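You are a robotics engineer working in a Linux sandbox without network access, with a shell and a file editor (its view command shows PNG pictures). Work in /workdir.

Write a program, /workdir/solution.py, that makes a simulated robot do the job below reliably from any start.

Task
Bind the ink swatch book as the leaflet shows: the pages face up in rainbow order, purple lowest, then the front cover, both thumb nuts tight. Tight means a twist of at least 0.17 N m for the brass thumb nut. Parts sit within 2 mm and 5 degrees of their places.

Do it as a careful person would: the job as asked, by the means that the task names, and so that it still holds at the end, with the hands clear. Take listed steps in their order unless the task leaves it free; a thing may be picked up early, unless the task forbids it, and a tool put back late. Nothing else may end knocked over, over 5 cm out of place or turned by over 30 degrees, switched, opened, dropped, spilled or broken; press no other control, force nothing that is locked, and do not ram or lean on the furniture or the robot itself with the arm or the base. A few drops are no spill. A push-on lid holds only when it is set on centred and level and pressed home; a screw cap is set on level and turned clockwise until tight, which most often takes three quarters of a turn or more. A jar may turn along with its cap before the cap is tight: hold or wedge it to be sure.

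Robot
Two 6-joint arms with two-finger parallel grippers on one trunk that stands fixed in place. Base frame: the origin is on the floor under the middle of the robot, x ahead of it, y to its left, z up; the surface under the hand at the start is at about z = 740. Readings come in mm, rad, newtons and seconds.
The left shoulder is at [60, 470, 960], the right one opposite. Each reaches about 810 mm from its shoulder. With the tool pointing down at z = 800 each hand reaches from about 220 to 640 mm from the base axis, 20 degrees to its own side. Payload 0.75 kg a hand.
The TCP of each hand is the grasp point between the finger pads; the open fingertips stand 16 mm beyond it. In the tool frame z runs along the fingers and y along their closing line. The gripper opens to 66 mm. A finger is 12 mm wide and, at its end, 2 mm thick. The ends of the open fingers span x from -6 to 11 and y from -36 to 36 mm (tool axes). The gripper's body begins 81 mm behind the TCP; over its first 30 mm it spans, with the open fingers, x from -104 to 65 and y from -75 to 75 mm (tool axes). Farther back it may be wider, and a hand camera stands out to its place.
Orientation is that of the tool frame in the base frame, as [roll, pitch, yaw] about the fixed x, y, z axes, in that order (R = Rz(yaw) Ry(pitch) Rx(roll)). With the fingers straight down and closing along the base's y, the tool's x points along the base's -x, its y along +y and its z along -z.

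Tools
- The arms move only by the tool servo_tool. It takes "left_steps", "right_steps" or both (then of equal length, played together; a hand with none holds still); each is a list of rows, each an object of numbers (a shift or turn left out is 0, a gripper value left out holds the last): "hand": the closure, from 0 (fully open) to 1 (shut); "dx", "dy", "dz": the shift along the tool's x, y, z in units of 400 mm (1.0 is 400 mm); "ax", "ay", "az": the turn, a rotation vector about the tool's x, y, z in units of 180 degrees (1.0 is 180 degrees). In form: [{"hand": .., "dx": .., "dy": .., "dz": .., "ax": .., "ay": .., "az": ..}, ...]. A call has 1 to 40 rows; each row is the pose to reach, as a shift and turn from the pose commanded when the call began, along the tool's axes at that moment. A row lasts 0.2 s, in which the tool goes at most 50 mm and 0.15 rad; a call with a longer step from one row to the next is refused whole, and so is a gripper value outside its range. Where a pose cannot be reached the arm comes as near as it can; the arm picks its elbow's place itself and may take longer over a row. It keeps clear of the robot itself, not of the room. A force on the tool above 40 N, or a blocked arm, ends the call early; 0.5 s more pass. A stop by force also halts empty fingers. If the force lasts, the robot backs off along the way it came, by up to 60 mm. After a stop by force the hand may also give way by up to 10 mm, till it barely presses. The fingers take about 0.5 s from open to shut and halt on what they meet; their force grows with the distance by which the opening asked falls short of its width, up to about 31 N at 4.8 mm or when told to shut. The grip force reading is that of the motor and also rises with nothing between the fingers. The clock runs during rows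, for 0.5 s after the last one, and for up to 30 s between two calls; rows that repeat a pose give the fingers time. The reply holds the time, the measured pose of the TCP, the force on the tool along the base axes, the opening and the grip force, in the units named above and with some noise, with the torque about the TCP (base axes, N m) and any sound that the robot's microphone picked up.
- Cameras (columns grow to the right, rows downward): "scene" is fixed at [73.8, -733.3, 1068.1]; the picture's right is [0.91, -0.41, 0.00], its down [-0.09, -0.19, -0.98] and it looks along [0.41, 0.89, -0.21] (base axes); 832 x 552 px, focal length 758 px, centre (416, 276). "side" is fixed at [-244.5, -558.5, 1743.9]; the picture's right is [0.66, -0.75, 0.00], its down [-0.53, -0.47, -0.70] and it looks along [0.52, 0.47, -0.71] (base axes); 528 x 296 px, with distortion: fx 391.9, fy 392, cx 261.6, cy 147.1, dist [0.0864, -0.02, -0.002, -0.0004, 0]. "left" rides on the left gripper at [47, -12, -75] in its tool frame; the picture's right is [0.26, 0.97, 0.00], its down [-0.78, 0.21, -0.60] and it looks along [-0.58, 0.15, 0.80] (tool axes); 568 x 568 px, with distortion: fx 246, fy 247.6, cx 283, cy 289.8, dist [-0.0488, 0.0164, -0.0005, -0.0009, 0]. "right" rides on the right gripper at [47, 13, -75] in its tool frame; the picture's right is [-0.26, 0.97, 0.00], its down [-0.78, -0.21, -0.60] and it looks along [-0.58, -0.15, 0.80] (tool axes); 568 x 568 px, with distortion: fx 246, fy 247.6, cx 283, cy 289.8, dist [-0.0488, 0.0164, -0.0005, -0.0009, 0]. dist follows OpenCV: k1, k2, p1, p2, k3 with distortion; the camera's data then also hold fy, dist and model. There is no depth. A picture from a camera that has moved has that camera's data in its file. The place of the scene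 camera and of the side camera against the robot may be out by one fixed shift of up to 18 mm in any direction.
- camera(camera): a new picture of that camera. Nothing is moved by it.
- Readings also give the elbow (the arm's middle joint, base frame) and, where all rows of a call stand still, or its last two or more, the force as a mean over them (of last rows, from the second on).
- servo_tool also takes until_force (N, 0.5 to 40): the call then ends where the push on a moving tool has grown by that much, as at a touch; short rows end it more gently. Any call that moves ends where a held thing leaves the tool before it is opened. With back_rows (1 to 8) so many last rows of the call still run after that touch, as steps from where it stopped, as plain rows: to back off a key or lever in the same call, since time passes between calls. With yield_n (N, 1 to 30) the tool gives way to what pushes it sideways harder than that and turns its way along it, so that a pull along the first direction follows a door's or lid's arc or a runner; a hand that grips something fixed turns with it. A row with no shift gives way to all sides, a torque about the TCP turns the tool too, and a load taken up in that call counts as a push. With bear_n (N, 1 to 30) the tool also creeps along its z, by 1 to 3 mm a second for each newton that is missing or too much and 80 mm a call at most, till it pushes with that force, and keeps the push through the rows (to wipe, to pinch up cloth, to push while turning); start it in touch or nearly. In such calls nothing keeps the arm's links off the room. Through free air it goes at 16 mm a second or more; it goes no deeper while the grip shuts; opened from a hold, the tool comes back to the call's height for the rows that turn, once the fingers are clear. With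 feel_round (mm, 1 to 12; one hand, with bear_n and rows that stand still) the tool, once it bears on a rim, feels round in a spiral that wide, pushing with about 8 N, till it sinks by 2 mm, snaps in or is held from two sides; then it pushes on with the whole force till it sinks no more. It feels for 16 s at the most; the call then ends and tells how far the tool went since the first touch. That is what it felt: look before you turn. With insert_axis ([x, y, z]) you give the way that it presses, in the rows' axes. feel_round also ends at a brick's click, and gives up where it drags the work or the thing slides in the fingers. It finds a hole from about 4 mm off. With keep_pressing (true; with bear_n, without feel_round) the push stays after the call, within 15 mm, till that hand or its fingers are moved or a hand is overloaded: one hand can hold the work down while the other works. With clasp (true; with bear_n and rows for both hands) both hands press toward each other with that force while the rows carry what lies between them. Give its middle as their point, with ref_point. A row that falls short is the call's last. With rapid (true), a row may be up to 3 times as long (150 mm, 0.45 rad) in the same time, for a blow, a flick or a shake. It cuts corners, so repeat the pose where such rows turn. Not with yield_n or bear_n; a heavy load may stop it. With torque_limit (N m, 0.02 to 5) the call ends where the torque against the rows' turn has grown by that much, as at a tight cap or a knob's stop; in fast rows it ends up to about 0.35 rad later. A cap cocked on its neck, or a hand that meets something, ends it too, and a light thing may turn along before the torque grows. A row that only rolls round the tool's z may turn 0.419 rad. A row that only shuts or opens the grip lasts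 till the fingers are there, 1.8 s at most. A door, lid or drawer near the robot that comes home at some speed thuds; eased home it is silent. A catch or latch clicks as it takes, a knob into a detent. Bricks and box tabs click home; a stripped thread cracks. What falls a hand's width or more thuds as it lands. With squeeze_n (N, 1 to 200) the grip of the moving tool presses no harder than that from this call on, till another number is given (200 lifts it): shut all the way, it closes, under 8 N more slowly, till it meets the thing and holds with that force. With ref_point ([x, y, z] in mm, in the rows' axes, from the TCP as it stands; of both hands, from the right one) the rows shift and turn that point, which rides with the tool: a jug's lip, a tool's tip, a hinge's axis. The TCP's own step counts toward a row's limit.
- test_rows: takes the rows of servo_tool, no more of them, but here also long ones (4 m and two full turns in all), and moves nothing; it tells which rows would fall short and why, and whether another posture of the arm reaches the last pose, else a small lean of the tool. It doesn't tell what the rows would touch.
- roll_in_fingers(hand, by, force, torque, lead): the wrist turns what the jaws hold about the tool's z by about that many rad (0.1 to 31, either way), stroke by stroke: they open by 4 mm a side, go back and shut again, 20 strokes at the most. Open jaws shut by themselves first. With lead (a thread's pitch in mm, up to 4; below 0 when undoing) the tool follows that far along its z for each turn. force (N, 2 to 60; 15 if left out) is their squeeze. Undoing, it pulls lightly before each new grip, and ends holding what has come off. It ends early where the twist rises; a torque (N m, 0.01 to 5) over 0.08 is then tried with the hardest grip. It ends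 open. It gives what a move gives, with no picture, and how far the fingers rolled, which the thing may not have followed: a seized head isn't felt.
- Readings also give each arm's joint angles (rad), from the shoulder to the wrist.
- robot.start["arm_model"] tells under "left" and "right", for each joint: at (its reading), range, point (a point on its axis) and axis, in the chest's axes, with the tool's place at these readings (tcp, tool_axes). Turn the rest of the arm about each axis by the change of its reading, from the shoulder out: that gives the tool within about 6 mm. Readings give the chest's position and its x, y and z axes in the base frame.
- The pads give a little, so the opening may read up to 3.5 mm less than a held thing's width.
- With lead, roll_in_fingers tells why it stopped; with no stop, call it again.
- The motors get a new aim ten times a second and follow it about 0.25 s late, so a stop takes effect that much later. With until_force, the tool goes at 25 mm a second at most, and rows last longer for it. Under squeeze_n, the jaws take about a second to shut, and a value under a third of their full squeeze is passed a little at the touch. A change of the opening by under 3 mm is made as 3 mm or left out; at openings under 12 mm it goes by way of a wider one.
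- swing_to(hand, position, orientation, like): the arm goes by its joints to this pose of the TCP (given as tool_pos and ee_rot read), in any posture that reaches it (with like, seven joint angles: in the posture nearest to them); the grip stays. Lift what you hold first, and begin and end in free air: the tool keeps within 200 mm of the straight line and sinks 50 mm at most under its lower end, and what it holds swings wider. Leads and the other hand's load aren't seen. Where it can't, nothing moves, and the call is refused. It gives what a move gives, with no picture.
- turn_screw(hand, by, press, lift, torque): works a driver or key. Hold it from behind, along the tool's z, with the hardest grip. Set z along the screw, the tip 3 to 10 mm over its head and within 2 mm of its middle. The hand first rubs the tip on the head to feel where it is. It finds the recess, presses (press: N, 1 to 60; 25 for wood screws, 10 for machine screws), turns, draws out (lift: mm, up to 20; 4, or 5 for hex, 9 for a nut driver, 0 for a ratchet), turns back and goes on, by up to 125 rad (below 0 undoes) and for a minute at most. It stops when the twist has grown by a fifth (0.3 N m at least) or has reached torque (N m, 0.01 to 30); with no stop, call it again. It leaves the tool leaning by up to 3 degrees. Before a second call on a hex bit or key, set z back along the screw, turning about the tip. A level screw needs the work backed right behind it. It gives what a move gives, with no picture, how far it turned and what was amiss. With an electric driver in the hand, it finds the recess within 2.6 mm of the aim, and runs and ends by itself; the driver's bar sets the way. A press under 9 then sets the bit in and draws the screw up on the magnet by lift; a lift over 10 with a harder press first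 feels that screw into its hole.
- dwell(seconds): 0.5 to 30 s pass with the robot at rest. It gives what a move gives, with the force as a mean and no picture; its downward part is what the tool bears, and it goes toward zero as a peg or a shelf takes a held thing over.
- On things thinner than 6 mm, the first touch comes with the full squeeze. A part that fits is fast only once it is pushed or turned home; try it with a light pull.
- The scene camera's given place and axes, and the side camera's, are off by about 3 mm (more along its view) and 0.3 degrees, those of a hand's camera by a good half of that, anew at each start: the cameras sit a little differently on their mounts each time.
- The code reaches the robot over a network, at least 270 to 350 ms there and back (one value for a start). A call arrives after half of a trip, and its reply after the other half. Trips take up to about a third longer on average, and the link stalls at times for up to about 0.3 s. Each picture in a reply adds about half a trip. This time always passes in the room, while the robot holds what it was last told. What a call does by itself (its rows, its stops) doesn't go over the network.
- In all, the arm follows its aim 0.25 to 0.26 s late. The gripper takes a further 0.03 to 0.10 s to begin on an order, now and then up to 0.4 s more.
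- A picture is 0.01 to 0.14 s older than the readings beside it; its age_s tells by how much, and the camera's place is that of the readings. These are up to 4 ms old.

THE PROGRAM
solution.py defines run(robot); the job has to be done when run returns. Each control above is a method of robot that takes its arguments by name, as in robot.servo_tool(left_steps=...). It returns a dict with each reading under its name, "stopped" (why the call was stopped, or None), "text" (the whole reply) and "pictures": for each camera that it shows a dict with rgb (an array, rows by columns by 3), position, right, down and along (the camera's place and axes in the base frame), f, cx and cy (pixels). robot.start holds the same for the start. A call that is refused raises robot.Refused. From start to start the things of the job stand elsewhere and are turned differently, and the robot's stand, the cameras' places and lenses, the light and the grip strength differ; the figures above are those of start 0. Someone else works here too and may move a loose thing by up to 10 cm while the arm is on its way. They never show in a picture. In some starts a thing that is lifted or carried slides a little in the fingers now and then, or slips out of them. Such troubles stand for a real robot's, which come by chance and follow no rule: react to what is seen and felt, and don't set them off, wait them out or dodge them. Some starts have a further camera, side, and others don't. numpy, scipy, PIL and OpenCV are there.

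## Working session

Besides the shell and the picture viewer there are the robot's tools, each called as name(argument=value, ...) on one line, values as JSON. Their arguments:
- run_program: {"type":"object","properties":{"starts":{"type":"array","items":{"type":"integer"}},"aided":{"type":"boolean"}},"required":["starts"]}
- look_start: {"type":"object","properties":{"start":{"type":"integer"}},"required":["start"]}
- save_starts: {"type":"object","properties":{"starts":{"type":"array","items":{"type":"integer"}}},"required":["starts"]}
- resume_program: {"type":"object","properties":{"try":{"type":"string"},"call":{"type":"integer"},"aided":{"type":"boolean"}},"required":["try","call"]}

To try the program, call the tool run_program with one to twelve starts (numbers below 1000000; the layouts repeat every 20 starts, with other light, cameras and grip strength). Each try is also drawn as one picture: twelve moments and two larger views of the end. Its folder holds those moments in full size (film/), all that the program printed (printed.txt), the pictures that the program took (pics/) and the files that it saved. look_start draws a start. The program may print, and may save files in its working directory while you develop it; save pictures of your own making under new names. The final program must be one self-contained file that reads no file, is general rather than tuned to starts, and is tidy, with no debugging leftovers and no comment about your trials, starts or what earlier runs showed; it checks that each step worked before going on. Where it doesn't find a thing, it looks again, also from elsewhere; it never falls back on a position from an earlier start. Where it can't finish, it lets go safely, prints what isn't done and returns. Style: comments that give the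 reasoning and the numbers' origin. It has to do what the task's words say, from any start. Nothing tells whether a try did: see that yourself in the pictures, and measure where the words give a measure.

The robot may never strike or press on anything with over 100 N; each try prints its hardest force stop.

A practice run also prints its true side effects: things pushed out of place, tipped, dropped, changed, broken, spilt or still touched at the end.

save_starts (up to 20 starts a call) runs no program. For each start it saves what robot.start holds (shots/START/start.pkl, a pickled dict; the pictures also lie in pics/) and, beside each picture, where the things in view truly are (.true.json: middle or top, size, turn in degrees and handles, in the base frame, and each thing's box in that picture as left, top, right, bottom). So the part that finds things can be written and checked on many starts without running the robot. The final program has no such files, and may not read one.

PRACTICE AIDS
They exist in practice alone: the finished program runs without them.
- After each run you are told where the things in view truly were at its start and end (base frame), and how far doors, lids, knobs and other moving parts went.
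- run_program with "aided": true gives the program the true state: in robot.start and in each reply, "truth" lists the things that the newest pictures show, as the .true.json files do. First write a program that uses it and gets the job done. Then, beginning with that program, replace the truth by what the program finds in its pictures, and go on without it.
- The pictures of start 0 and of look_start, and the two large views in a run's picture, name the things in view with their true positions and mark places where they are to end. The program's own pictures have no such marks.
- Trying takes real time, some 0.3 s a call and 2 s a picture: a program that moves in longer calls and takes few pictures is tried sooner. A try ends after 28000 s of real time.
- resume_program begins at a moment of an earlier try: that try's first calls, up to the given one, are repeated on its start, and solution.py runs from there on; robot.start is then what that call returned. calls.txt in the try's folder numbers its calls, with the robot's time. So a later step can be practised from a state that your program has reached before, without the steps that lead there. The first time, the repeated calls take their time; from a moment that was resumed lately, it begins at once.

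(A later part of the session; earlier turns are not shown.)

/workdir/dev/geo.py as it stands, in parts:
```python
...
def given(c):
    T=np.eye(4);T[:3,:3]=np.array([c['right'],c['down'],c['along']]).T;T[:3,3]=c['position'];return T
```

```bash
cd /workdir; cat > dev/core.py <<'E'
import numpy as np, cv2
from scipy.spatial.transform import Rotation

def pose(p=(0,0,0),R=None):
    T=np.eye(4); T[:3,3]=p
    if R is not None: T[:3,:3]=R
    return T
def rot(v): return Rotation.from_rotvec(v).as_matrix()
def rotvec(R): return Rotation.from_matrix(R[:3,:3]).as_rotvec()
def inv(T): return pose(-T[:3,:3].T@T[:3,3],T[:3,:3].T)
def apply(T,P): return np.asarray(P,float)@T[:3,:3].T+T[:3,3]
def twist(v): return pose(v[:3],rot(v[3:]))
def unit(v): return np.asarray(v,float)/(np.linalg.norm(v,axis=-1,keepdims=True)+1e-12)
def tidy(R): return Rotation.from_matrix(R).as_matrix()
def raised(T,dz): return pose((0,0,dz))@T
UP=np.array([0,0,1.])

class Pic:
    def __init__(s,c):
        s.rgb=np.asarray(c['rgb']); s.img=cv2.GaussianBlur(s.rgb.astype(np.float32),(0,0),0.6)
        s.f=np.array([c['f'],c.get('fy',c['f'])]); s.c=np.array([c['cx'],c['cy']]); s.dist=np.array(c.get('dist',np.zeros(5)),float)
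        s.given=pose(c['position'],tidy(np.array([c['right'],c['down'],c['along']]).T)); s.free=np.ones(s.rgb.shape[:2],np.float32)
    def project(s,P):
        z=P[...,2]; ok=z>5; z=np.where(ok,z,1.)
        x,y=P[...,0]/z,P[...,1]/z; r2=x*x+y*y; k1,k2,p1,p2,k3=s.dist
        g=1+r2*(k1+r2*(k2+r2*k3))
        uv=np.stack([x*g+2*p1*x*y+p2*(r2+2*x*x),y*g+p1*(r2+2*y*y)+2*p2*x*y],-1)*s.f+s.c
        return np.where((ok&(r2<4))[...,None],uv,-1000.)
    def rays(s,uv):
        K=np.array([[s.f[0],0,s.c[0]],[0,s.f[1],s.c[1]],[0,0,1]])
        n=cv2.undistortPointsIter(np.asarray(uv,float).reshape(-1,1,2),K,s.dist,None,None,(3,30,1e-9)).reshape(-1,2)
        return np.c_[n,np.ones(len(n))]
    def sample(s,uv,img=None):
        uv=np.asarray(uv,np.float32); m=uv.reshape(-1,1,2) if uv.ndim==2 else uv
        out=cv2.remap(s.img if img is None else img,m,None,cv2.INTER_LINEAR)
        return out[:,0] if uv.ndim==2 else out

# edge: point(0:3) tangent(3:6) inward(6:9) kind(9)
ANY,RIM,WHITE,DARK,BLACK=range(5)
def line(a,b,kind,step=2.5,inward=None,trim=1.5):
    a,b=np.array(a,float),np.array(b,float); L=np.linalg.norm(b-a); t=(b-a)/L
    d=np.linspace(trim,L-trim,max(2,int(L/step)))
    return np.c_[a+d[:,None]*t,np.tile(np.r_[t,np.cross(UP,t) if inward is None else inward,kind],(len(d),1))]
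def ring(c,r,kind,n=16):
    a=np.arange(n)*2*np.pi/n; out=np.c_[np.cos(a),np.sin(a),np.zeros(n)]
    return np.c_[c+r*out,np.cross(UP,out),-out,np.full(n,kind)]
def box(x0,x1,y0,y1,z,kind,step=2.5):
    c=[(x0,y0,z),(x1,y0,z),(x1,y1,z),(x0,y1,z)]
    return np.vstack([line(c[i],c[(i+1)%4],kind,step) for i in range(4)])
def moved(T,E): return np.c_[apply(T,E[:,:3]),E[:,3:6]@T[:3,:3].T,E[:,6:9]@T[:3,:3].T,E[:,9]]

def find_edges(pic,T,E,reach):
    uv=pic.project(apply(T,E[:,:3]))
    t=unit(pic.project(apply(T,E[:,:3]+0.2*E[:,3:6]))-uv); n=np.c_[-t[:,1],t[:,0]]
    n*=np.where(((pic.project(apply(T,E[:,:3]+0.2*E[:,6:9]))-uv)*n).sum(1)<0,-1,1)[:,None]
    d=np.arange(-reach-1.5,reach+1.6,0.5)
    grid=uv[:,None]+d[None,:,None]*n[:,None]
    prof=sum(pic.sample(grid+k*t[:,None]) for k in(-1,0,1))/3
    g=prof[:,2:]-prof[:,:-2]; kind=E[:,9,None]
    lo=prof.min(2); hi=prof.max(2)
    G=np.select([kind==WHITE,kind==DARK,kind==BLACK],[(lo[:,2:]-lo[:,:-2])*1.7,-g.sum(2)/1.7,(hi[:,:-2]-hi[:,2:])*(np.c_[hi[:,5:],hi[:,-3:]]<105)],np.linalg.norm(g,axis=2)); d=d[1:-1]
    peak=(G[:,1:-1]>=G[:,:-2])&(G[:,1:-1]>G[:,2:])
    k=np.argmax(np.where(peak,G[:,1:-1],0)*np.exp(-0.5*(d[1:-1]/reach)**2),1)+1
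    i=np.arange(len(E)); a,b,c=G[i,k-1],G[i,k],G[i,k+1]
    off=d[k]+0.25*np.clip((a-c)/np.minimum(a-2*b+c,-1e-6),-1,1)
    seen=pic.sample(grid[:,[0,len(d)//2,-1]],pic.free).min(1)>0.99
    eye=inv(T)[:3,3]
    seen&=~((E[:,9]==RIM)&(((eye-E[:,:3])*E[:,6:9]).sum(1)<-0.08*np.abs(eye[2]-E[:,2])))
    good=seen&peak[i,k-1]&(b>5)
    return uv+off[:,None]*n,n,np.where(good,np.minimum(b/20,1),0),seen,off

def fit(pic,T,E,reaches=(8,5,3,2,2),sigma=(1e3,)*3+(10.,)*3,prior=None):
    T0=T if prior is None else prior; W=np.diag(1/np.array(sigma,float)**2)
    for reach in reaches:
        hit,n,w,seen,_=find_edges(pic,T,E,reach)
        for _ in range(3):
            uv=pic.project(apply(T,E[:,:3])); r=((hit-uv)*n).sum(1)
            J=np.stack([((pic.project(apply(T@twist(e),E[:,:3]))-uv)*n).sum(1)/e.sum() for e in np.diag([.01]*3+[1e-4]*3)],1)
            k=w/(1+(r/(0.25*reach))**2)**2/0.5**2
            k=np.where(np.abs(J).max(1)<1e5,k,0)
            D=inv(T)@T0; H=J.T@(J*k[:,None])+W
            T=T@twist(np.linalg.solve(H,J.T@(k*r)+W@np.r_[D[:3,3],rotvec(D)]))
    r=((hit-pic.project(apply(T,E[:,:3])))*n).sum(1)
    return T,dict(r=r,w=w,seen=seen,inl=(w>0)&(np.abs(r)<0.8),cov=np.linalg.inv(H),hit=hit)

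def page_edges(tab=None):
    out=box(-24,24,-63,63,0,RIM)
    if tab is not None: out=out[~((out[:,0]<-23.9)&(np.abs(out[:,1]-tab)<11))]
    return np.vstack([out,box(-20.2,4.0,-50,50,0,WHITE),ring((14,40,0),3.6,DARK),ring((14,-40,0),3.6,DARK)])
def finger_edges():
    return np.vstack([e for s in(-1,1) for e in(
        line((-1.4,33*s,16),(8.1,33*s,16),BLACK,1.2,(0,0,-1)),
        line((-1.4,33*s,16),(-9.0,33*s,-20),BLACK,2.5,(1,0,0)),
        line((8.1,35.9*s,16),(13.4,44.5*s,-8),BLACK,2.5,(-1,0,0)))])
def finger_mask(pic):
    m=(pic.img.max(2)<62)&(pic.img.max(2)-pic.img.min(2)<22)
    m=cv2.morphologyEx(m.astype(np.uint8),cv2.MORPH_OPEN,np.ones((9,9)))
    n,lab,st,_=cv2.connectedComponentsWithStats(m)
    return cv2.dilate(np.isin(lab,[i for i in range(1,n) if st[i,4]>3000]).astype(np.uint8),np.ones((5,5)))

class Kin:
    def __init__(s,start,h):
        m=start['arm_model'][h]; j=[0,1,3,4,5,6]
        s.q0=np.array(m['at'])[j]; s.range=np.array(m['range'])[j]
        chest=pose(start['chest position'],np.array(start['chest axes']).T)
        s.pt=apply(chest,np.array(m['point'])[j]); s.ax=unit(np.array(m['axis'])[j]@chest[:3,:3].T)
        s.T0=chest@pose(m['tcp'],tidy(np.array(m['tool_axes']).T))
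    def fk(s,q,jac=False):
        T=np.eye(4); ax=[];pt=[]
        for a,p,d in zip(s.ax,s.pt,q-s.q0):
            ax.append(T[:3,:3]@a); pt.append(apply(T,p)); R=rot(a*d); T=T@pose(p-R@p,R)
        T=T@s.T0
        if jac: return T,np.r_[np.cross(ax,T[:3,3]-np.array(pt)).T,np.array(ax).T]
        return T
    def ik(s,T,q):
        q=np.array(q,float); w=np.array([1,1,1,200,200,200.])
        for _ in range(60):
            F,J=s.fk(q,True); e=np.r_[T[:3,3]-F[:3,3],rotvec(T[:3,:3]@F[:3,:3].T)]*w; J=J*w[:,None]
            if np.abs(e).max()<1e-3: break
            d=np.linalg.solve(J.T@J+np.eye(6),J.T@e); q+=d*min(1,0.3/np.abs(d).max())
        return q

def between(A,B,step=35,turn=0.12):
    d=B[:3,3]-A[:3,3]; v=rotvec(A[:3,:3].T@B[:3,:3])
    n=int(max(1,np.ceil(np.linalg.norm(d)/step),np.ceil(np.linalg.norm(v)/turn)))
    return [pose(A[:3,3]+d*f,A[:3,:3]@rot(v*f)) for f in np.arange(1,n+1)/n]

MOUNT=dict(left=(46.9,-12.25,-75.9),right=(47.1,12.9,-74.95))
class Arm:
    def __init__(s,robot,side,log):
        s.robot=robot; s.side=side; s.kin=Kin(robot.start,side); s.log=log; s.take(robot.start)
        s.cmd=s.read.copy(); s.sag=np.zeros(6); s.shift=np.zeros(3); s.skew=np.eye(3)
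        pic=Pic(robot.start['pictures'][side]); s.nominal=pose(MOUNT[side],(inv(s.read)@pic.given)[:3,:3])
        s.offset=pic.given[:3,3]-(s.read@s.nominal)[:3,3]
        T,i=fit(pic,inv(s.nominal),finger_edges(),(14,8,4,2,2),(2.5,2.5,3,.003,.003,.003)); s.mount=inv(T)
        print(side,'mount',(s.mount-s.nominal)[:3,3].round(2),i['inl'].mean())
    def take(s,r):
        h=s.side; s.last=r; s.read=pose(r[h+'_tool_pos'],Rotation.from_euler('xyz',r[h+'_ee_rot']).as_matrix())
        s.q=s.kin.ik(s.read,np.array(r[h+"_joint angles"])[[0,1,3,4,5,6]]); s.width=r[h+'_gripper_width']
    def call(s,name,**k):
        r=getattr(s.robot,name)(**k); s.take(r)
        s.log.append(dict(name=name,side=s.side,k={a:b for a,b in k.items() if 'steps' not in a},r={a:b for a,b in r.items() if a!='pictures'},cmd=s.cmd.copy(),read=s.read.copy(),q=s.q.copy(),true=s.true(),tag=s.log.tag))
        return r
    def true(s,T=None):
        T=s.read if T is None else T
        return pose(T[:3,3]+s.shift,s.skew@T[:3,:3])
    def to_read(s,T): return pose(T[:3,3]-s.shift,s.skew.T@T[:3,:3])
    def joints(s,T): return s.kin.ik(s.to_read(T),s.q)
    def play(s,poses,hand=None,**k):
        for i in range(0,len(poses),40):
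            rows=[]
            for T in poses[i:i+40]:
                D=inv(s.cmd)@T; row=dict(zip(('dx','dy','dz','ax','ay','az'),map(float,np.r_[D[:3,3]/400,rotvec(D)/np.pi])))
                if hand is not None: row['hand']=hand
                rows.append(row)
            s.cmd=T; r=s.call('servo_tool',**{s.side+'_steps':rows},**k)
            if r['stopped']:
                print('STOP',r['stopped']); s.cmd=s.kin.fk(s.q+s.sag); break
        return r
    def aim(s,T): return s.kin.fk(s.joints(T)+s.sag)
    def go(s,*Ts,step=35,**k):
        poses=[s.cmd]
        for T in Ts: poses+=between(poses[-1],s.aim(T),step)
        return s.play(poses[1:],**k)
    def nudge(s,T,step=10,**k):
        qc=s.kin.ik(s.cmd,s.q)
        return s.play(between(s.cmd,s.kin.fk(qc+s.joints(T)-s.q),step),**k)
    def shake(s,q,A):
        s.play([s.kin.fk(q+A*f) for f in(1,-.6,.3,0)]); s.wait()
    def settle(s,T,tol=1.5,tries=4):
        qt=s.joints(T)
        for i in range(tries):
            s.shake(qt+s.sag,np.array([.008,-.04,.02,.02,.02,.02])); s.sag+=0.7*(qt-s.q)
            if np.linalg.norm((s.true()-T)[:3,3])<tol: break
    def wait(s,t=0.5): return s.call('dwell',seconds=t)
    def look(s):
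        r=s.robot.camera(camera=s.side); pic=Pic(r['pictures'][s.side])
        pic.read=pose(-s.offset)@pic.given@inv(s.nominal); pic.free=1-finger_mask(pic).astype(np.float32)
        s.read=pic.read; s.q=s.kin.ik(s.read,s.q)
        s.log.append(dict(name='camera',side=s.side,read=pic.read,mount=s.mount,true=s.true(),tag=s.log.tag,cmd=s.cmd.copy(),q=s.q.copy()))
        return pic
    def camera(s,pic): return s.true(pic.read)@s.mount
    def correct(s,pic,C):
        T=C@inv(s.mount); s.shift=T[:3,3]-pic.read[:3,3]; s.skew=T[:3,:3]@pic.read[:3,:3].T
E
cat > dev/xp.py <<'E'
import pickle
np.set_printoptions(precision=2,suppress=True,linewidth=200)
class Log(list): tag=''
TABS=dict(purple=-52.5,blue=-31.5,green=-10.5,yellow=10.5,orange=31.5,red=52.5,cover=None)
LAY=dict(purple=(0,-190),blue=(88,190),green=(-88,-190),yellow=(-88,190),orange=(88,-190),red=(0,190),cover=(92,0))
def down(yaw): return Rotation.from_euler('xyz',[np.pi,0,yaw]).as_matrix()
def locate(arm,B,names,search=False):
    arm.wait(); p=arm.look(); E=np.vstack([moved(pose((*LAY[n],0)),page_edges(TABS[n])) for n in names]); best=None
    T0=inv(arm.camera(p))@B; rng=np.random.default_rng(0)
    for k in range(25 if search else 1):
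        T,i=fit(p,twist(np.r_[0,0,0,rng.normal(size=3)*0.05*(k>0)])@T0,E[::3],(14,10,6,3))
        if best is None or i['inl'].sum()>best[1]['inl'].sum(): best=T,i
        if i['inl'].sum()>0.75*i['seen'].sum(): break
    T,i=fit(p,best[0],E,(4,3,2,2)); arm.correct(p,B@inv(T)); arm.log[-1]['loc']=B@inv(T)
    print('loc',i['inl'].sum(),i['seen'].sum(),arm.shift,np.degrees(rotvec(arm.skew)))
    return p
def show(arm,T,tag=''):
    D=arm.true(); r=arm.last; h=arm.side
    print(f"{tag:8s} err {(D-T)[:3,3]} {np.degrees(rotvec(D[:3,:3]@T[:3,:3].T))} F {r[h+'_ft_force']} w {arm.width} g {r[h+'_grip_force']}")
E
cat > dev/e4.py <<'E'
def trim(arm,H,goal,tol=0.35,tries=12):
    """wrist-only alignment of the held page frame H (in tool) to goal xy/yaw"""
    qc=arm.kin.ik(arm.cmd,arm.q)
    def err(q):
        P=arm.true(arm.kin.fk(q))@H
        return (apply(P,[(14,40,-3),(14,-40,-3)])-apply(goal,[(14,40,-3),(14,-40,-3)]))[:,:2].ravel()
    for k in range(tries):
        e=err(arm.q); print('  trim',e)
        if np.abs(e).max()<tol and k: return
        J=np.stack([(err(arm.q+d)-e)/1e-3 for d in np.eye(6)[3:]*1e-3],1)
        qc[3:]-=(0.7 if k else 1)*np.linalg.lstsq(J,e,rcond=None)[0]
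        arm.shake(qc,np.array([0,0,0,1,1,1])*0.02)
def run(robot):
    log=Log(); L=Arm(robot,'left',log); R=Arm(robot,'right',log); B=pose((420,135,763)); names=list(LAY)
    try:
        R.go(pose((330,-300,1020),down(np.pi)))
        G=pose((0,0,10),down(np.pi/2))
        L.go(pose((420,200,900),down(np.pi/2))); locate(L,B,names,True)
        for n,(name,squeeze,off) in enumerate((('red',8,0),('yellow',15,1.0),('blue',200,2.0))):
            log.tag=name+' pick'; P=B@pose((*LAY[name],0)); T=P@G
            L.go(raised(T,60),raised(T,35)); L.settle(raised(T,35),tries=2); locate(L,B,names)
            L.go(raised(T,8),step=10); show(L,T); L.nudge(T); L.wait(); show(L,T,'down'); L.look()
            L.play([L.cmd]*3,hand=1,squeeze_n=squeeze); show(L,T,'shut'); L.look()
            L.go(raised(T,70),step=20); L.wait(); p=L.look(); show(L,T,'up'); names.remove(name)
            C,i=fit(p,inv(L.mount)@inv(G),page_edges(TABS[name]),(12,8,5,3,2,2)); H=L.mount@C; D=G@H; print('held',D[:3,3],np.degrees(rotvec(D)),i['inl'].sum(),i['seen'].sum())
            log.tag=name+' thread'; goal=pose((420+off,135,802))
            L.go(raised(goal,25)@inv(H)); L.settle(raised(goal,20)@inv(H),tries=2); locate(L,B,names)
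            L.go(raised(goal,10)@inv(H),step=10); L.nudge(raised(goal,4)@inv(H)); show(L,goal@inv(H))
            locate(L,B,names); trim(L,H,goal); locate(L,B,names); show(L,goal@inv(H),'ready'); robot.camera(camera='scene')
            top=768+3*n; z=(L.true()@H)[2,3]
            for k in range(14):
                L.play([raised(L.cmd,-3)]); L.wait(); p=L.look(); C,i=fit(p,C,page_edges(TABS[name]),(8,5,3,2,2)); D=inv(H)@L.mount@C
                show(L,goal@inv(H),'dz'); print('      slip',D[:3,3],np.degrees(rotvec(D)))
                if (L.true()@H)[2,3]<top+1.5: break
            robot.camera(camera='scene'); L.play([L.cmd]*2,hand=0); L.look(); L.go(raised(goal,30)@inv(H),step=15); L.wait(); L.look(); robot.camera(camera='scene')
    finally: pickle.dump(list(log),open('log.pkl','wb'))
E
cat dev/core.py dev/xp.py dev/e4.py > solution.py; python3 -c "import ast;ast.parse(open('solution.py').read())"
```

```text
(no output)
```

run_program(starts=[1])

```text
start 1: the program ran to its end; ended at 273 s after 245 calls; force stops 1, the hardest at 40 N; side effects: none; picture: runs/005_start1/film.png
truly, at the start (base frame, mm): purple swatch page middle [416.0, -55.0, 761.0], turned -90.0 degrees; blue swatch page middle [504.0, 325.0, 761.0], turned -90.0 degrees; green swatch page middle [328.0, -55.0, 761.0], turned -90.0 degrees; yellow swatch page middle [328.0, 325.0, 761.0], turned -90.0 degrees; orange swatch page middle [504.0, -55.0, 761.0], turned -90.0 degrees; red swatch page middle [416.0, 325.0, 761.0], turned -90.0 degrees; front cover middle [512.0, 135.0, 761.0], turned -90.0 degrees; brass thumb nut middle [332.0, 175.0, 757.0], turned -90.0 degrees; brass thumb nut middle [332.0, 95.0, 757.0], turned -90.0 degrees; back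 cover with posts middle [420.0, 135.0, 780.0], turned -90.0 degrees; leaf-stamped t-shirt middle [448.0, -306.0, 770.0], its own corners (two of the hem, then the upper outer ends) [[467.0, -258.0, 742.0], [462.0, -323.0, 741.0], [465.0, -390.0, 741.0], [409.0, -244.0, 741.0]], the middle of its top edge [437.0, -359.0, 767.0], 21% lying open; swatch book board middle [420.0, 135.0, 753.0], turned -90.0 degrees; leaflet middle [676.0, 138.0, 873.0], turned -92.0 degrees
truly, at the end (base frame, mm): purple swatch page middle [416.0, -55.0, 761.0], turned -90.0 degrees; blue swatch page middle [410.0, 129.0, 785.0], turned -91.0 degrees; green swatch page middle [328.0, -55.0, 761.0], turned -90.0 degrees; yellow swatch page middle [415.0, 136.0, 770.0], turned -90.0 degrees; orange swatch page middle [504.0, -55.0, 761.0], turned -90.0 degrees; red swatch page middle [415.0, 136.0, 767.0], turned -90.0 degrees; front cover middle [512.0, 135.0, 761.0], turned -90.0 degrees; brass thumb nut middle [332.0, 175.0, 757.0], turned -90.0 degrees; brass thumb nut middle [332.0, 95.0, 757.0], turned -90.0 degrees; back cover with posts middle [420.0, 135.0, 780.0], turned -90.0 degrees; swatch book board middle [420.0, 135.0, 753.0], turned -90.0 degrees; leaflet middle [676.0, 138.0, 873.0], turned -92.0 degrees; leaf-stamped t-shirt middle [448.0, -306.0, 770.0], its own corners (two of the hem, then the upper outer ends) [[467.0, -258.0, 742.0], [462.0, -323.0, 741.0], [465.0, -390.0, 741.0], [409.0, -244.0, 741.0]], the middle of its top edge [437.0, -359.0, 767.0], 21% lying open; folded yellow t-shirt middle [400.0, -615.0, 771.0], turned -89.0 degrees; folded yellow t-shirt middle [410.0, -610.0, 750.0], turned -91.0 degrees
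604 [-0.6  -6.5  -1.58] [ 2.6  -3.91 -3.12]
         err [-0.53  0.76  3.88] [0.29 0.2  0.02] F [-2.9, 2.0, 0.5] w 46.8 g 33.5
loc 568 586 [-0.18 -5.87 -2.14] [ 2.54 -3.88 -3.26]
  trim [0.52 1.95 0.35 1.95]
  trim [ 0.05 -0.55  0.14 -0.54]
  trim [-0.1   0.16 -0.15  0.16]
loc 568 586 [-0.19 -5.99 -2.11] [ 2.61 -3.88 -3.21]
ready    err [0.07 0.62 3.32] [ 0.07  0.51 -0.01] F [-1.6, 1.0, 0.2] w 46.8 g 32.5
dz       err [0.88 0.16 1.77] [-0.07  0.38  0.  ] F [-1.5, 0.1, 1.2] w 46.8 g 32.8
      slip [-0.02 -0.06  0.07] [ 0.11 -0.22 -0.01]
dz       err [ 1.82 -0.51 -0.47] [-0.22  0.21  0.01] F [-0.5, 0.1, 2.5] w 46.8 g 33.0
      slip [-0.01  0.    0.  ] [ 0.02 -0.3  -0.06]
dz       err [ 2.21 -0.67 -0.61] [-0.27  0.16  0.02] F [-1.7, 2.7, 6.3] w 46.8 g 33.1
      slip [-0.02 -0.    0.05] [ 0.17 -0.18 -0.06]
dz       err [ 3.25 -1.52 -0.95] [-0.52 -0.09  0.12] F [-1.6, 2.1, 10.1] w 46.8 g 33.2
      slip [-0.02 -0.01  0.01] [ 0.54 -0.34 -0.05]
dz       err [ 3.88 -1.71 -0.97] [-0.68 -0.26  0.12] F [-3.1, 3.0, 14.6] w 46.8 g 33.2
      slip [-0.02 -0.01  0.  ] [ 0.71 -0.41 -0.05]
dz       err [ 4.65 -2.25 -0.83] [-0.89 -0.51  0.12] F [-4.1, 2.7, 17.5] w 46.8 g 33.1
      slip [-0.03 -0.03  0.01] [ 0.93 -0.49 -0.04]
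dz       err [ 5.46 -2.82 -0.86] [-1.04 -0.67  0.1 ] F [-4.6, 5.7, 19.8] w 46.8 g 33.3
      slip [-0.02 -0.01 -0.02] [ 1.1  -0.56 -0.05]
dz       err [ 6.01 -3.52 -0.77] [-1.2  -0.85  0.09] F [-6.5, 6.4, 23.6] w 46.8 g 33.1
      slip [-0.04 -0.02  0.01] [ 1.3  -0.62 -0.03]
dz       err [ 6.77 -3.93 -1.06] [-1.39 -1.04  0.08] F [-8.5, 8.5, 26.1] w 46.8 g 32.8
      slip [-0.05 -0.01  0.02] [ 1.5  -0.63 -0.03]
dz       err [ 7.41 -4.21 -1.07] [-1.54 -1.22  0.07] F [-8.8, 7.3, 26.3] w 46.8 g 32.8
      slip [-0.05 -0.01  0.05] [ 1.67 -0.78 -0.02]
dz       err [ 8.25 -5.17 -1.41] [-1.77 -1.47  0.06] F [-8.3, 8.3, 27.5] w 46.8 g 33.3
      slip [-0.07  0.03  0.27] [ 1.92 -1.17  0.04]
dz       err [ 9.27 -6.45 -1.43] [-2.09 -1.78  0.03] F [-9.8, 7.1, 28.8] w 46.8 g 32.4
      slip [-0.07 -0.01  0.36] [ 2.23 -1.32  0.06]
dz       err [10.72 -7.84 -1.52] [-2.43 -2.12 -0.01] F [-8.3, 7.8, 31.8] w 46.8 g 33.2
      slip [-0.08  0.01  0.41] [ 2.54 -1.43  0.07]
dz       err [11.84 -8.93 -1.73] [-2.76 -2.44 -0.04] F [-8.1, 6.5, 34.0] w 46.8 g 32.7
      slip [-0.08 -0.    0.48] [ 2.9  -1.47  0.08]
STOP stopped in row 1 (left hand): the force on the tool passed its limit at 40 N (the readings are from after the stop); the commanded pose is now the measured one
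```

```bash
cd /workdir; cat runs/005_start1/printed.txt | cut -c1-150 | head -130; ls runs/005_start1/pics | grep png | tr '\n' ' '
```

```text
left mount [ 0.54 -0.4  -1.17] 0.8225806451612904
right mount [-0.27 -1.54  1.66] 0.8064516129032258
loc 450 996 [-9.86 -2.97 -2.89] [ 2.73 -4.95 -0.84]
loc 822 1347 [-2.65 -2.4  -0.97] [ 3.51 -2.63 -3.51]
         err [ 4.55 -1.3  14.03] [-0.46 -0.74 -0.22] F [0.6, -0.1, 1.3] w 66.0 g 0.0
down     err [-1.05 -0.1  -0.47] [ 0.05  0.17 -0.2 ] F [1.1, 0.0, 1.6] w 66.0 g 0.0
shut     err [-1.45 -0.4  -1.97] [ 0.05  0.17 -0.2 ] F [1.9, 1.7, 7.8] w 47.6 g 7.9
up       err [-4.35  1.61 58.06] [ 0.62  1.49 -0.25] F [-0.5, -0.2, -2.1] w 47.6 g 7.7
held [0.25 1.04 2.09] [0.17 0.05 0.78] 224 247
loc 557 597 [-0.17 -5.22 -2.82] [ 2.76 -4.   -2.95]
         err [ 0.5  -0.31  6.06] [-0.04  0.01 -0.09] F [0.6, -1.2, 1.3] w 47.6 g 7.9
loc 568 590 [-0.08 -5.02 -3.05] [ 2.73 -3.89 -3.07]
  trim [ 0.1   1.05 -0.2   1.05]
  trim [-1.05  0.51 -1.01  0.51]
  trim [0.04 0.1  0.22 0.1 ]
loc 562 585 [-0.31 -4.96 -3.29] [ 2.74 -3.89 -3.09]
ready    err [0.06 0.84 1.48] [-0.13  0.25  0.07] F [0.8, 0.2, 0.7] w 47.6 g 7.8
dz       err [0.8  0.43 0.17] [-0.31  0.02  0.09] F [0.7, 1.3, 0.7] w 47.6 g 7.9
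      slip [0.01 0.05 0.07] [ 0.    0.23 -0.04]
dz       err [ 0.91  0.1  -1.53] [-0.42 -0.05  0.09] F [0.4, -0.3, 1.2] w 47.6 g 7.5
      slip [0.02 0.05 0.14] [-0.01  0.48 -0.05]
dz       err [ 0.98  0.31 -4.53] [-0.41 -0.11  0.08] F [0.9, 0.0, 1.0] w 47.6 g 7.9
      slip [0.   0.04 0.03] [ 0.03  0.15 -0.05]
dz       err [ 0.27  0.28 -8.43] [-0.33  0.17  0.04] F [-1.2, 1.2, 1.5] w 47.6 g 7.5
      slip [-0.    0.03  0.02] [ 0.06  0.05 -0.06]
dz       err [  0.03   0.42 -10.76] [-0.3   0.22  0.08] F [-0.3, 1.0, 0.9] w 47.6 g 8.0
      slip [-0.    0.04  0.03] [ 0.08  0.09 -0.06]
dz       err [  0.08   0.41 -14.03] [-0.24  0.27  0.11] F [-1.5, 0.7, 0.3] w 47.6 g 7.5
      slip [0.   0.05 0.01] [ 0.05  0.12 -0.06]
dz       err [  0.12   0.48 -16.7 ] [-0.27  0.26  0.14] F [-0.1, -0.5, 1.0] w 47.6 g 8.2
      slip [0.   0.04 0.05] [ 0.05  0.17 -0.06]
dz       err [  0.25   0.35 -19.58] [-0.29  0.23  0.12] F [-0.1, 1.1, 1.4] w 47.6 g 8.3
      slip [0.   0.05 0.04] [ 0.02  0.06 -0.06]
dz       err [  0.32   0.17 -23.1 ] [-0.28  0.26  0.14] F [-0.6, 0.9, 0.9] w 47.6 g 8.2
      slip [0.   0.04 0.05] [ 0.01  0.02 -0.06]
dz       err [  0.4    0.18 -25.8 ] [-0.27  0.27  0.12] F [-0.6, -0.3, 0.5] w 47.6 g 7.6
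      slip [0.   0.05 0.06] [ 0.03  0.13 -0.07]
dz       err [  0.6   -0.11 -28.03] [-0.34  0.2   0.12] F [-1.4, 0.1, 5.2] w 47.6 g 7.6
      slip [0.   0.04 0.05] [ 0.03  0.1  -0.07]
dz       err [  0.73  -0.4  -28.25] [-0.43  0.14  0.17] F [-2.6, 1.8, 10.7] w 47.6 g 7.7
      slip [0.01 0.05 0.05] [ 0.02  0.2  -0.08]
dz       err [  0.95  -0.27 -28.69] [-0.49  0.07  0.19] F [-3.3, 4.4, 16.0] w 47.6 g 8.1
      slip [0.   0.07 0.02] [ 0.   -0.04 -0.07]
dz       err [  1.07  -0.4  -28.75] [-0.53  0.02  0.25] F [-5.9, 5.9, 19.7] w 47.6 g 7.4
      slip [-0.    0.06  0.05] [ 0.03  0.08 -0.08]
loc 945 998 [ 0.37 -2.3  -1.68] [ 2.65 -2.52 -4.47]
         err [ 4.97 -1.5  12.32] [-0.36 -0.4  -0.23] F [0.6, -0.5, 2.1] w 66.0 g 0.0
down     err [-1.23 -0.2  -1.68] [-0.15 -0.25  0.18] F [-0.2, 0.0, 1.5] w 66.0 g 0.1
shut     err [-2.23  0.2  -1.98] [0.02 0.04 0.19] F [-2.4, 1.5, 1.5] w 55.2 g 12.8
up       err [-3.53  1.66 62.15] [0.78 1.38 0.14] F [-0.1, -0.1, -2.3] w 55.2 g 12.7
held [4.22 1.2  1.69] [0.32 0.12 0.05] 246 259
loc 592 609 [ 0.01 -5.42 -2.47] [ 2.68 -3.95 -3.03]
         err [ 1.25 -0.37  6.12] [-0.19 -0.08 -0.24] F [-1.0, -0.4, 0.5] w 55.2 g 12.7
loc 609 628 [-0.23 -5.03 -3.1 ] [ 2.69 -3.89 -3.09]
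  trim [1.41 0.59 1.   0.59]
  trim [-0.95  0.24 -0.31  0.25]
  trim [ 0.06 -0.34 -0.04 -0.34]
loc 606 625 [-0.13 -5.04 -3.3 ] [ 2.7  -3.88 -3.11]
ready    err [0.34 0.39 3.63] [-0.15  0.38 -0.08] F [-1.1, 2.4, 0.1] w 55.2 g 12.5
dz       err [0.45 0.25 1.78] [-0.1   0.44 -0.09] F [-0.5, 0.3, 0.5] w 55.2 g 12.9
      slip [ 0.    0.1  -0.08] [-0.1  -0.09 -0.05]
dz       err [ 0.66 -0.2  -0.77] [-0.14  0.36 -0.08] F [0.1, 0.6, 1.8] w 55.2 g 13.1
      slip [ 0.01  0.08 -0.1 ] [-0.13 -0.16 -0.05]
dz       err [ 0.64 -0.11 -3.34] [-0.07  0.4  -0.04] F [-0.7, 0.7, 0.9] w 55.2 g 12.5
      slip [-0.    0.07 -0.09] [-0.11 -0.17 -0.04]
dz       err [ 0.98 -0.56 -6.49] [-0.12  0.32 -0.02] F [-1.4, 0.6, 1.2] w 55.2 g 13.3
      slip [-0.    0.09 -0.11] [-0.06 -0.   -0.06]
dz       err [ 0.98 -0.6  -9.24] [-0.17  0.26  0.01] F [-0.9, 0.4, 1.2] w 55.2 g 13.2
      slip [-0.01  0.08 -0.11] [-0.05 -0.03 -0.06]
dz       err [  0.76  -0.5  -12.73] [-0.09  0.37  0.05] F [-0.8, 0.1, 1.7] w 55.2 g 13.2
      slip [-0.01  0.09 -0.14] [-0.03 -0.12 -0.07]
dz       err [  0.41  -0.32 -15.59] [-0.03  0.4   0.05] F [-1.1, 1.3, 1.8] w 55.2 g 12.9
      slip [-0.01  0.08 -0.1 ] [-0.01 -0.04 -0.07]
dz       err [  0.73  -0.35 -18.27] [-0.05  0.41  0.09] F [-1.6, 0.7, 1.4] w 55.2 g 12.4
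      slip [-0.01  0.08 -0.14] [ 0.03 -0.2  -0.05]
dz       err [  0.54  -0.77 -21.86] [-0.08  0.43  0.13] F [-1.8, 0.7, 1.2] w 55.2 g 12.9
      slip [-0.01  0.06 -0.11] [ 0.08 -0.13 -0.04]
dz       err [  0.84  -1.06 -24.18] [-0.16  0.39  0.18] F [-1.6, -0.9, 1.3] w 55.2 g 13.1
      slip [-0.01  0.08 -0.15] [ 0.09 -0.13 -0.05]
dz       err [  0.81  -1.21 -26.75] [-0.19  0.4   0.15] F [-1.1, -0.5, 1.0] w 55.2 g 13.0
      slip [ 0.    0.09 -0.14] [ 0.03 -0.15 -0.07]
dz       err [  0.81  -1.21 -30.15] [-0.19  0.39  0.13] F [-0.3, -0.1, 3.0] w 55.2 g 11.9
      slip [-0.    0.1  -0.11] [ 0.14 -0.15 -0.05]
loc 919 1024 [ 0.37 -2.59 -1.28] [ 3.98 -2.5  -3.36]
         err [ 4.07 -1.39 13.82] [-0.05 -0.8  -0.12] F [0.4, -0.5, 0.2] w 66.0 g 0.0
down     err [-0.63 -0.49 -0.48] [-0.1   0.12 -0.18] F [0.5, 0.8, 0.1] w 66.0 g 0.1
shut     err [-0.73 -0.09 -1.38] [-0.27  0.02 -0.36] F [-2.2, 0.5, 4.2] w 46.8 g 32.6
up       err [-4.08  2.42 53.69] [ 0.54  1.95 -0.01] F [-0.5, 0.7, -2.9] w 46.8 g 33.1
held [0.33 0.5  2.22] [0.31 3.95 0.62] 214 242
loc 555 604 [-0.6  -6.5  -1.58] [ 2.6  -3.91 -3.12]
         err [-0.53  0.76  3.88] [0.29 0.2  0.02] F [-2.9, 2.0, 0.5] w 46.8 g 33.5
loc 568 586 [-0.18 -5.87 -2.14] [ 2.54 -3.88 -3.26]
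  trim [0.52 1.95 0.35 1.95]
  trim [ 0.05 -0.55  0.14 -0.54]
  trim [-0.1   0.16 -0.15  0.16]
loc 568 586 [-0.19 -5.99 -2.11] [ 2.61 -3.88 -3.21]
ready    err [0.07 0.62 3.32] [ 0.07  0.51 -0.01] F [-1.6, 1.0, 0.2] w 46.8 g 32.5
dz       err [0.88 0.16 1.77] [-0.07  0.38  0.  ] F [-1.5, 0.1, 1.2] w 46.8 g 32.8
      slip [-0.02 -0.06  0.07] [ 0.11 -0.22 -0.01]
dz       err [ 1.82 -0.51 -0.47] [-0.22  0.21  0.01] F [-0.5, 0.1, 2.5] w 46.8 g 33.0
      slip [-0.01  0.    0.  ] [ 0.02 -0.3  -0.06]
dz       err [ 2.21 -0.67 -0.61] [-0.27  0.16  0.02] F [-1.7, 2.7, 6.3] w 46.8 g 33.1
      slip [-0.02 -0.    0.05] [ 0.17 -0.18 -0.06]
dz       err [ 3.25 -1.52 -0.95] [-0.52 -0.09  0.12] F [-1.6, 2.1, 10.1] w 46.8 g 33.2
      slip [-0.02 -0.01  0.01] [ 0.54 -0.34 -0.05]
dz       err [ 3.88 -1.71 -0.97] [-0.68 -0.26  0.12] F [-3.1, 3.0, 14.6] w 46.8 g 33.2
      slip [-0.02 -0.01  0.  ] [ 0.71 -0.41 -0.05]
dz       err [ 4.65 -2.25 -0.83] [-0.89 -0.51  0.12] F [-4.1, 2.7, 17.5] w 46.8 g 33.1
      slip [-0.03 -0.03  0.01] [ 0.93 -0.49 -0.04]
dz       err [ 5.46 -2.82 -0.86] [-1.04 -0.67  0.1 ] F [-4.6, 5.7, 19.8] w 46.8 g 33.3
      slip [-0.02 -0.01 -0.02] [ 1.1  -0.56 -0.05]
dz       err [ 6.01 -3.52 -0.77] [-1.2  -0.85  0.09] F [-6.5, 6.4, 23.6] w 46.8 g 33.1
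      slip [-0.04 -0.02  0.01] [ 1.3  -0.62 -0.03]
dz       err [ 6.77 -3.93 -1.06] [-1.39 -1.04  0.08] F [-8.5, 8.5, 26.1] w 46.8 g 32.8
      slip [-0.05 -0.01  0.02] [ 1.5  -0.63 -0.03]
dz       err [ 7.41 -4.21 -1.07] [-1.54 -1.22  0.07] F [-8.8, 7.3, 26.3] w 46.8 g 32.8
      slip [-0.05 -0.01  0.05] [ 1.67 -0.78 -0.02]
dz       err [ 8.25 -5.17 -1.41] [-1.77 -1.47  0.06] F [-8.3, 8.3, 27.5] w 46.8 g 33.3
      slip [-0.07  0.03  0.27] [ 1.92 -1.17  0.04]
dz       err [ 9.27 -6.45 -1.43] [-2.09 -1.78  0.03] F [-9.8, 7.1, 28.8] w 46.8 g 32.4
      slip [-0.07 -0.01  0.36] [ 2.23 -1.32  0.06]
dz       err [10.72 -7.84 -1.52] [-2.43 -2.12 -0.01] F [-8.3, 7.8, 31.8] w 46.8 g 33.2
      slip [-0.08  0.01  0.41] [ 2.54 -1.43  0.07]
dz       err [11.84 -8.93 -1.73] [-2.76 -2.44 -0.04] F [-8.1, 6.5, 34.0] w 46.8 g 32.7
      slip [-0.08 -0.    0.48] [ 2.9  -1.47  0.08]
STOP stopped in row 1 (left hand): the force on the tool passed its limit at 40 N (the readings are from after the stop); the commanded pose is now th
000_left.png 000_right.png 000_scene.png 000_side.png 005_left.png 014_left.png 018_left.png 021_left.png 024_left.png 030_left.png 035_left.png 042_left.png 043_scene.png 046_left.png 050_left.png 053_left.png 057_left.png 060_left.png 064_left.png 067_left.png 071_left.png 074_left.png 078_left.png 081_left.png 085_left.png 088_left.png 092_left.png 093_scene.png 095_left.png 099_left.png 100_scene.png 108_left.png 113_left.png 115_left.png 119_left.png 127_left.png 132_left.png 139_left.png 140_scene.png 143_left.png 146_left.png 150_left.png 153_left.png 156_left.png 160_left.png 163_left.png 166_left.png 170_left.png 173_left.png 176_left.png 179_left.png 181_scene.png 183_left.png 186_left.png 187_scene.png 195_left.png 199_left.png 201_left.png 205_left.png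 212_left.png 217_left.png 223_left.png 224_scene.png 227_left.png 230_left.png 233_left.png 236_left.png 240_left.png 243_left.png 246_left.png 249_left.png 253_left.png 256_left.png 259_left.png 262_left.png 265_left.png 269_left.png 270_scene.png 272_left.png 275_left.png 276_scene.png 
```

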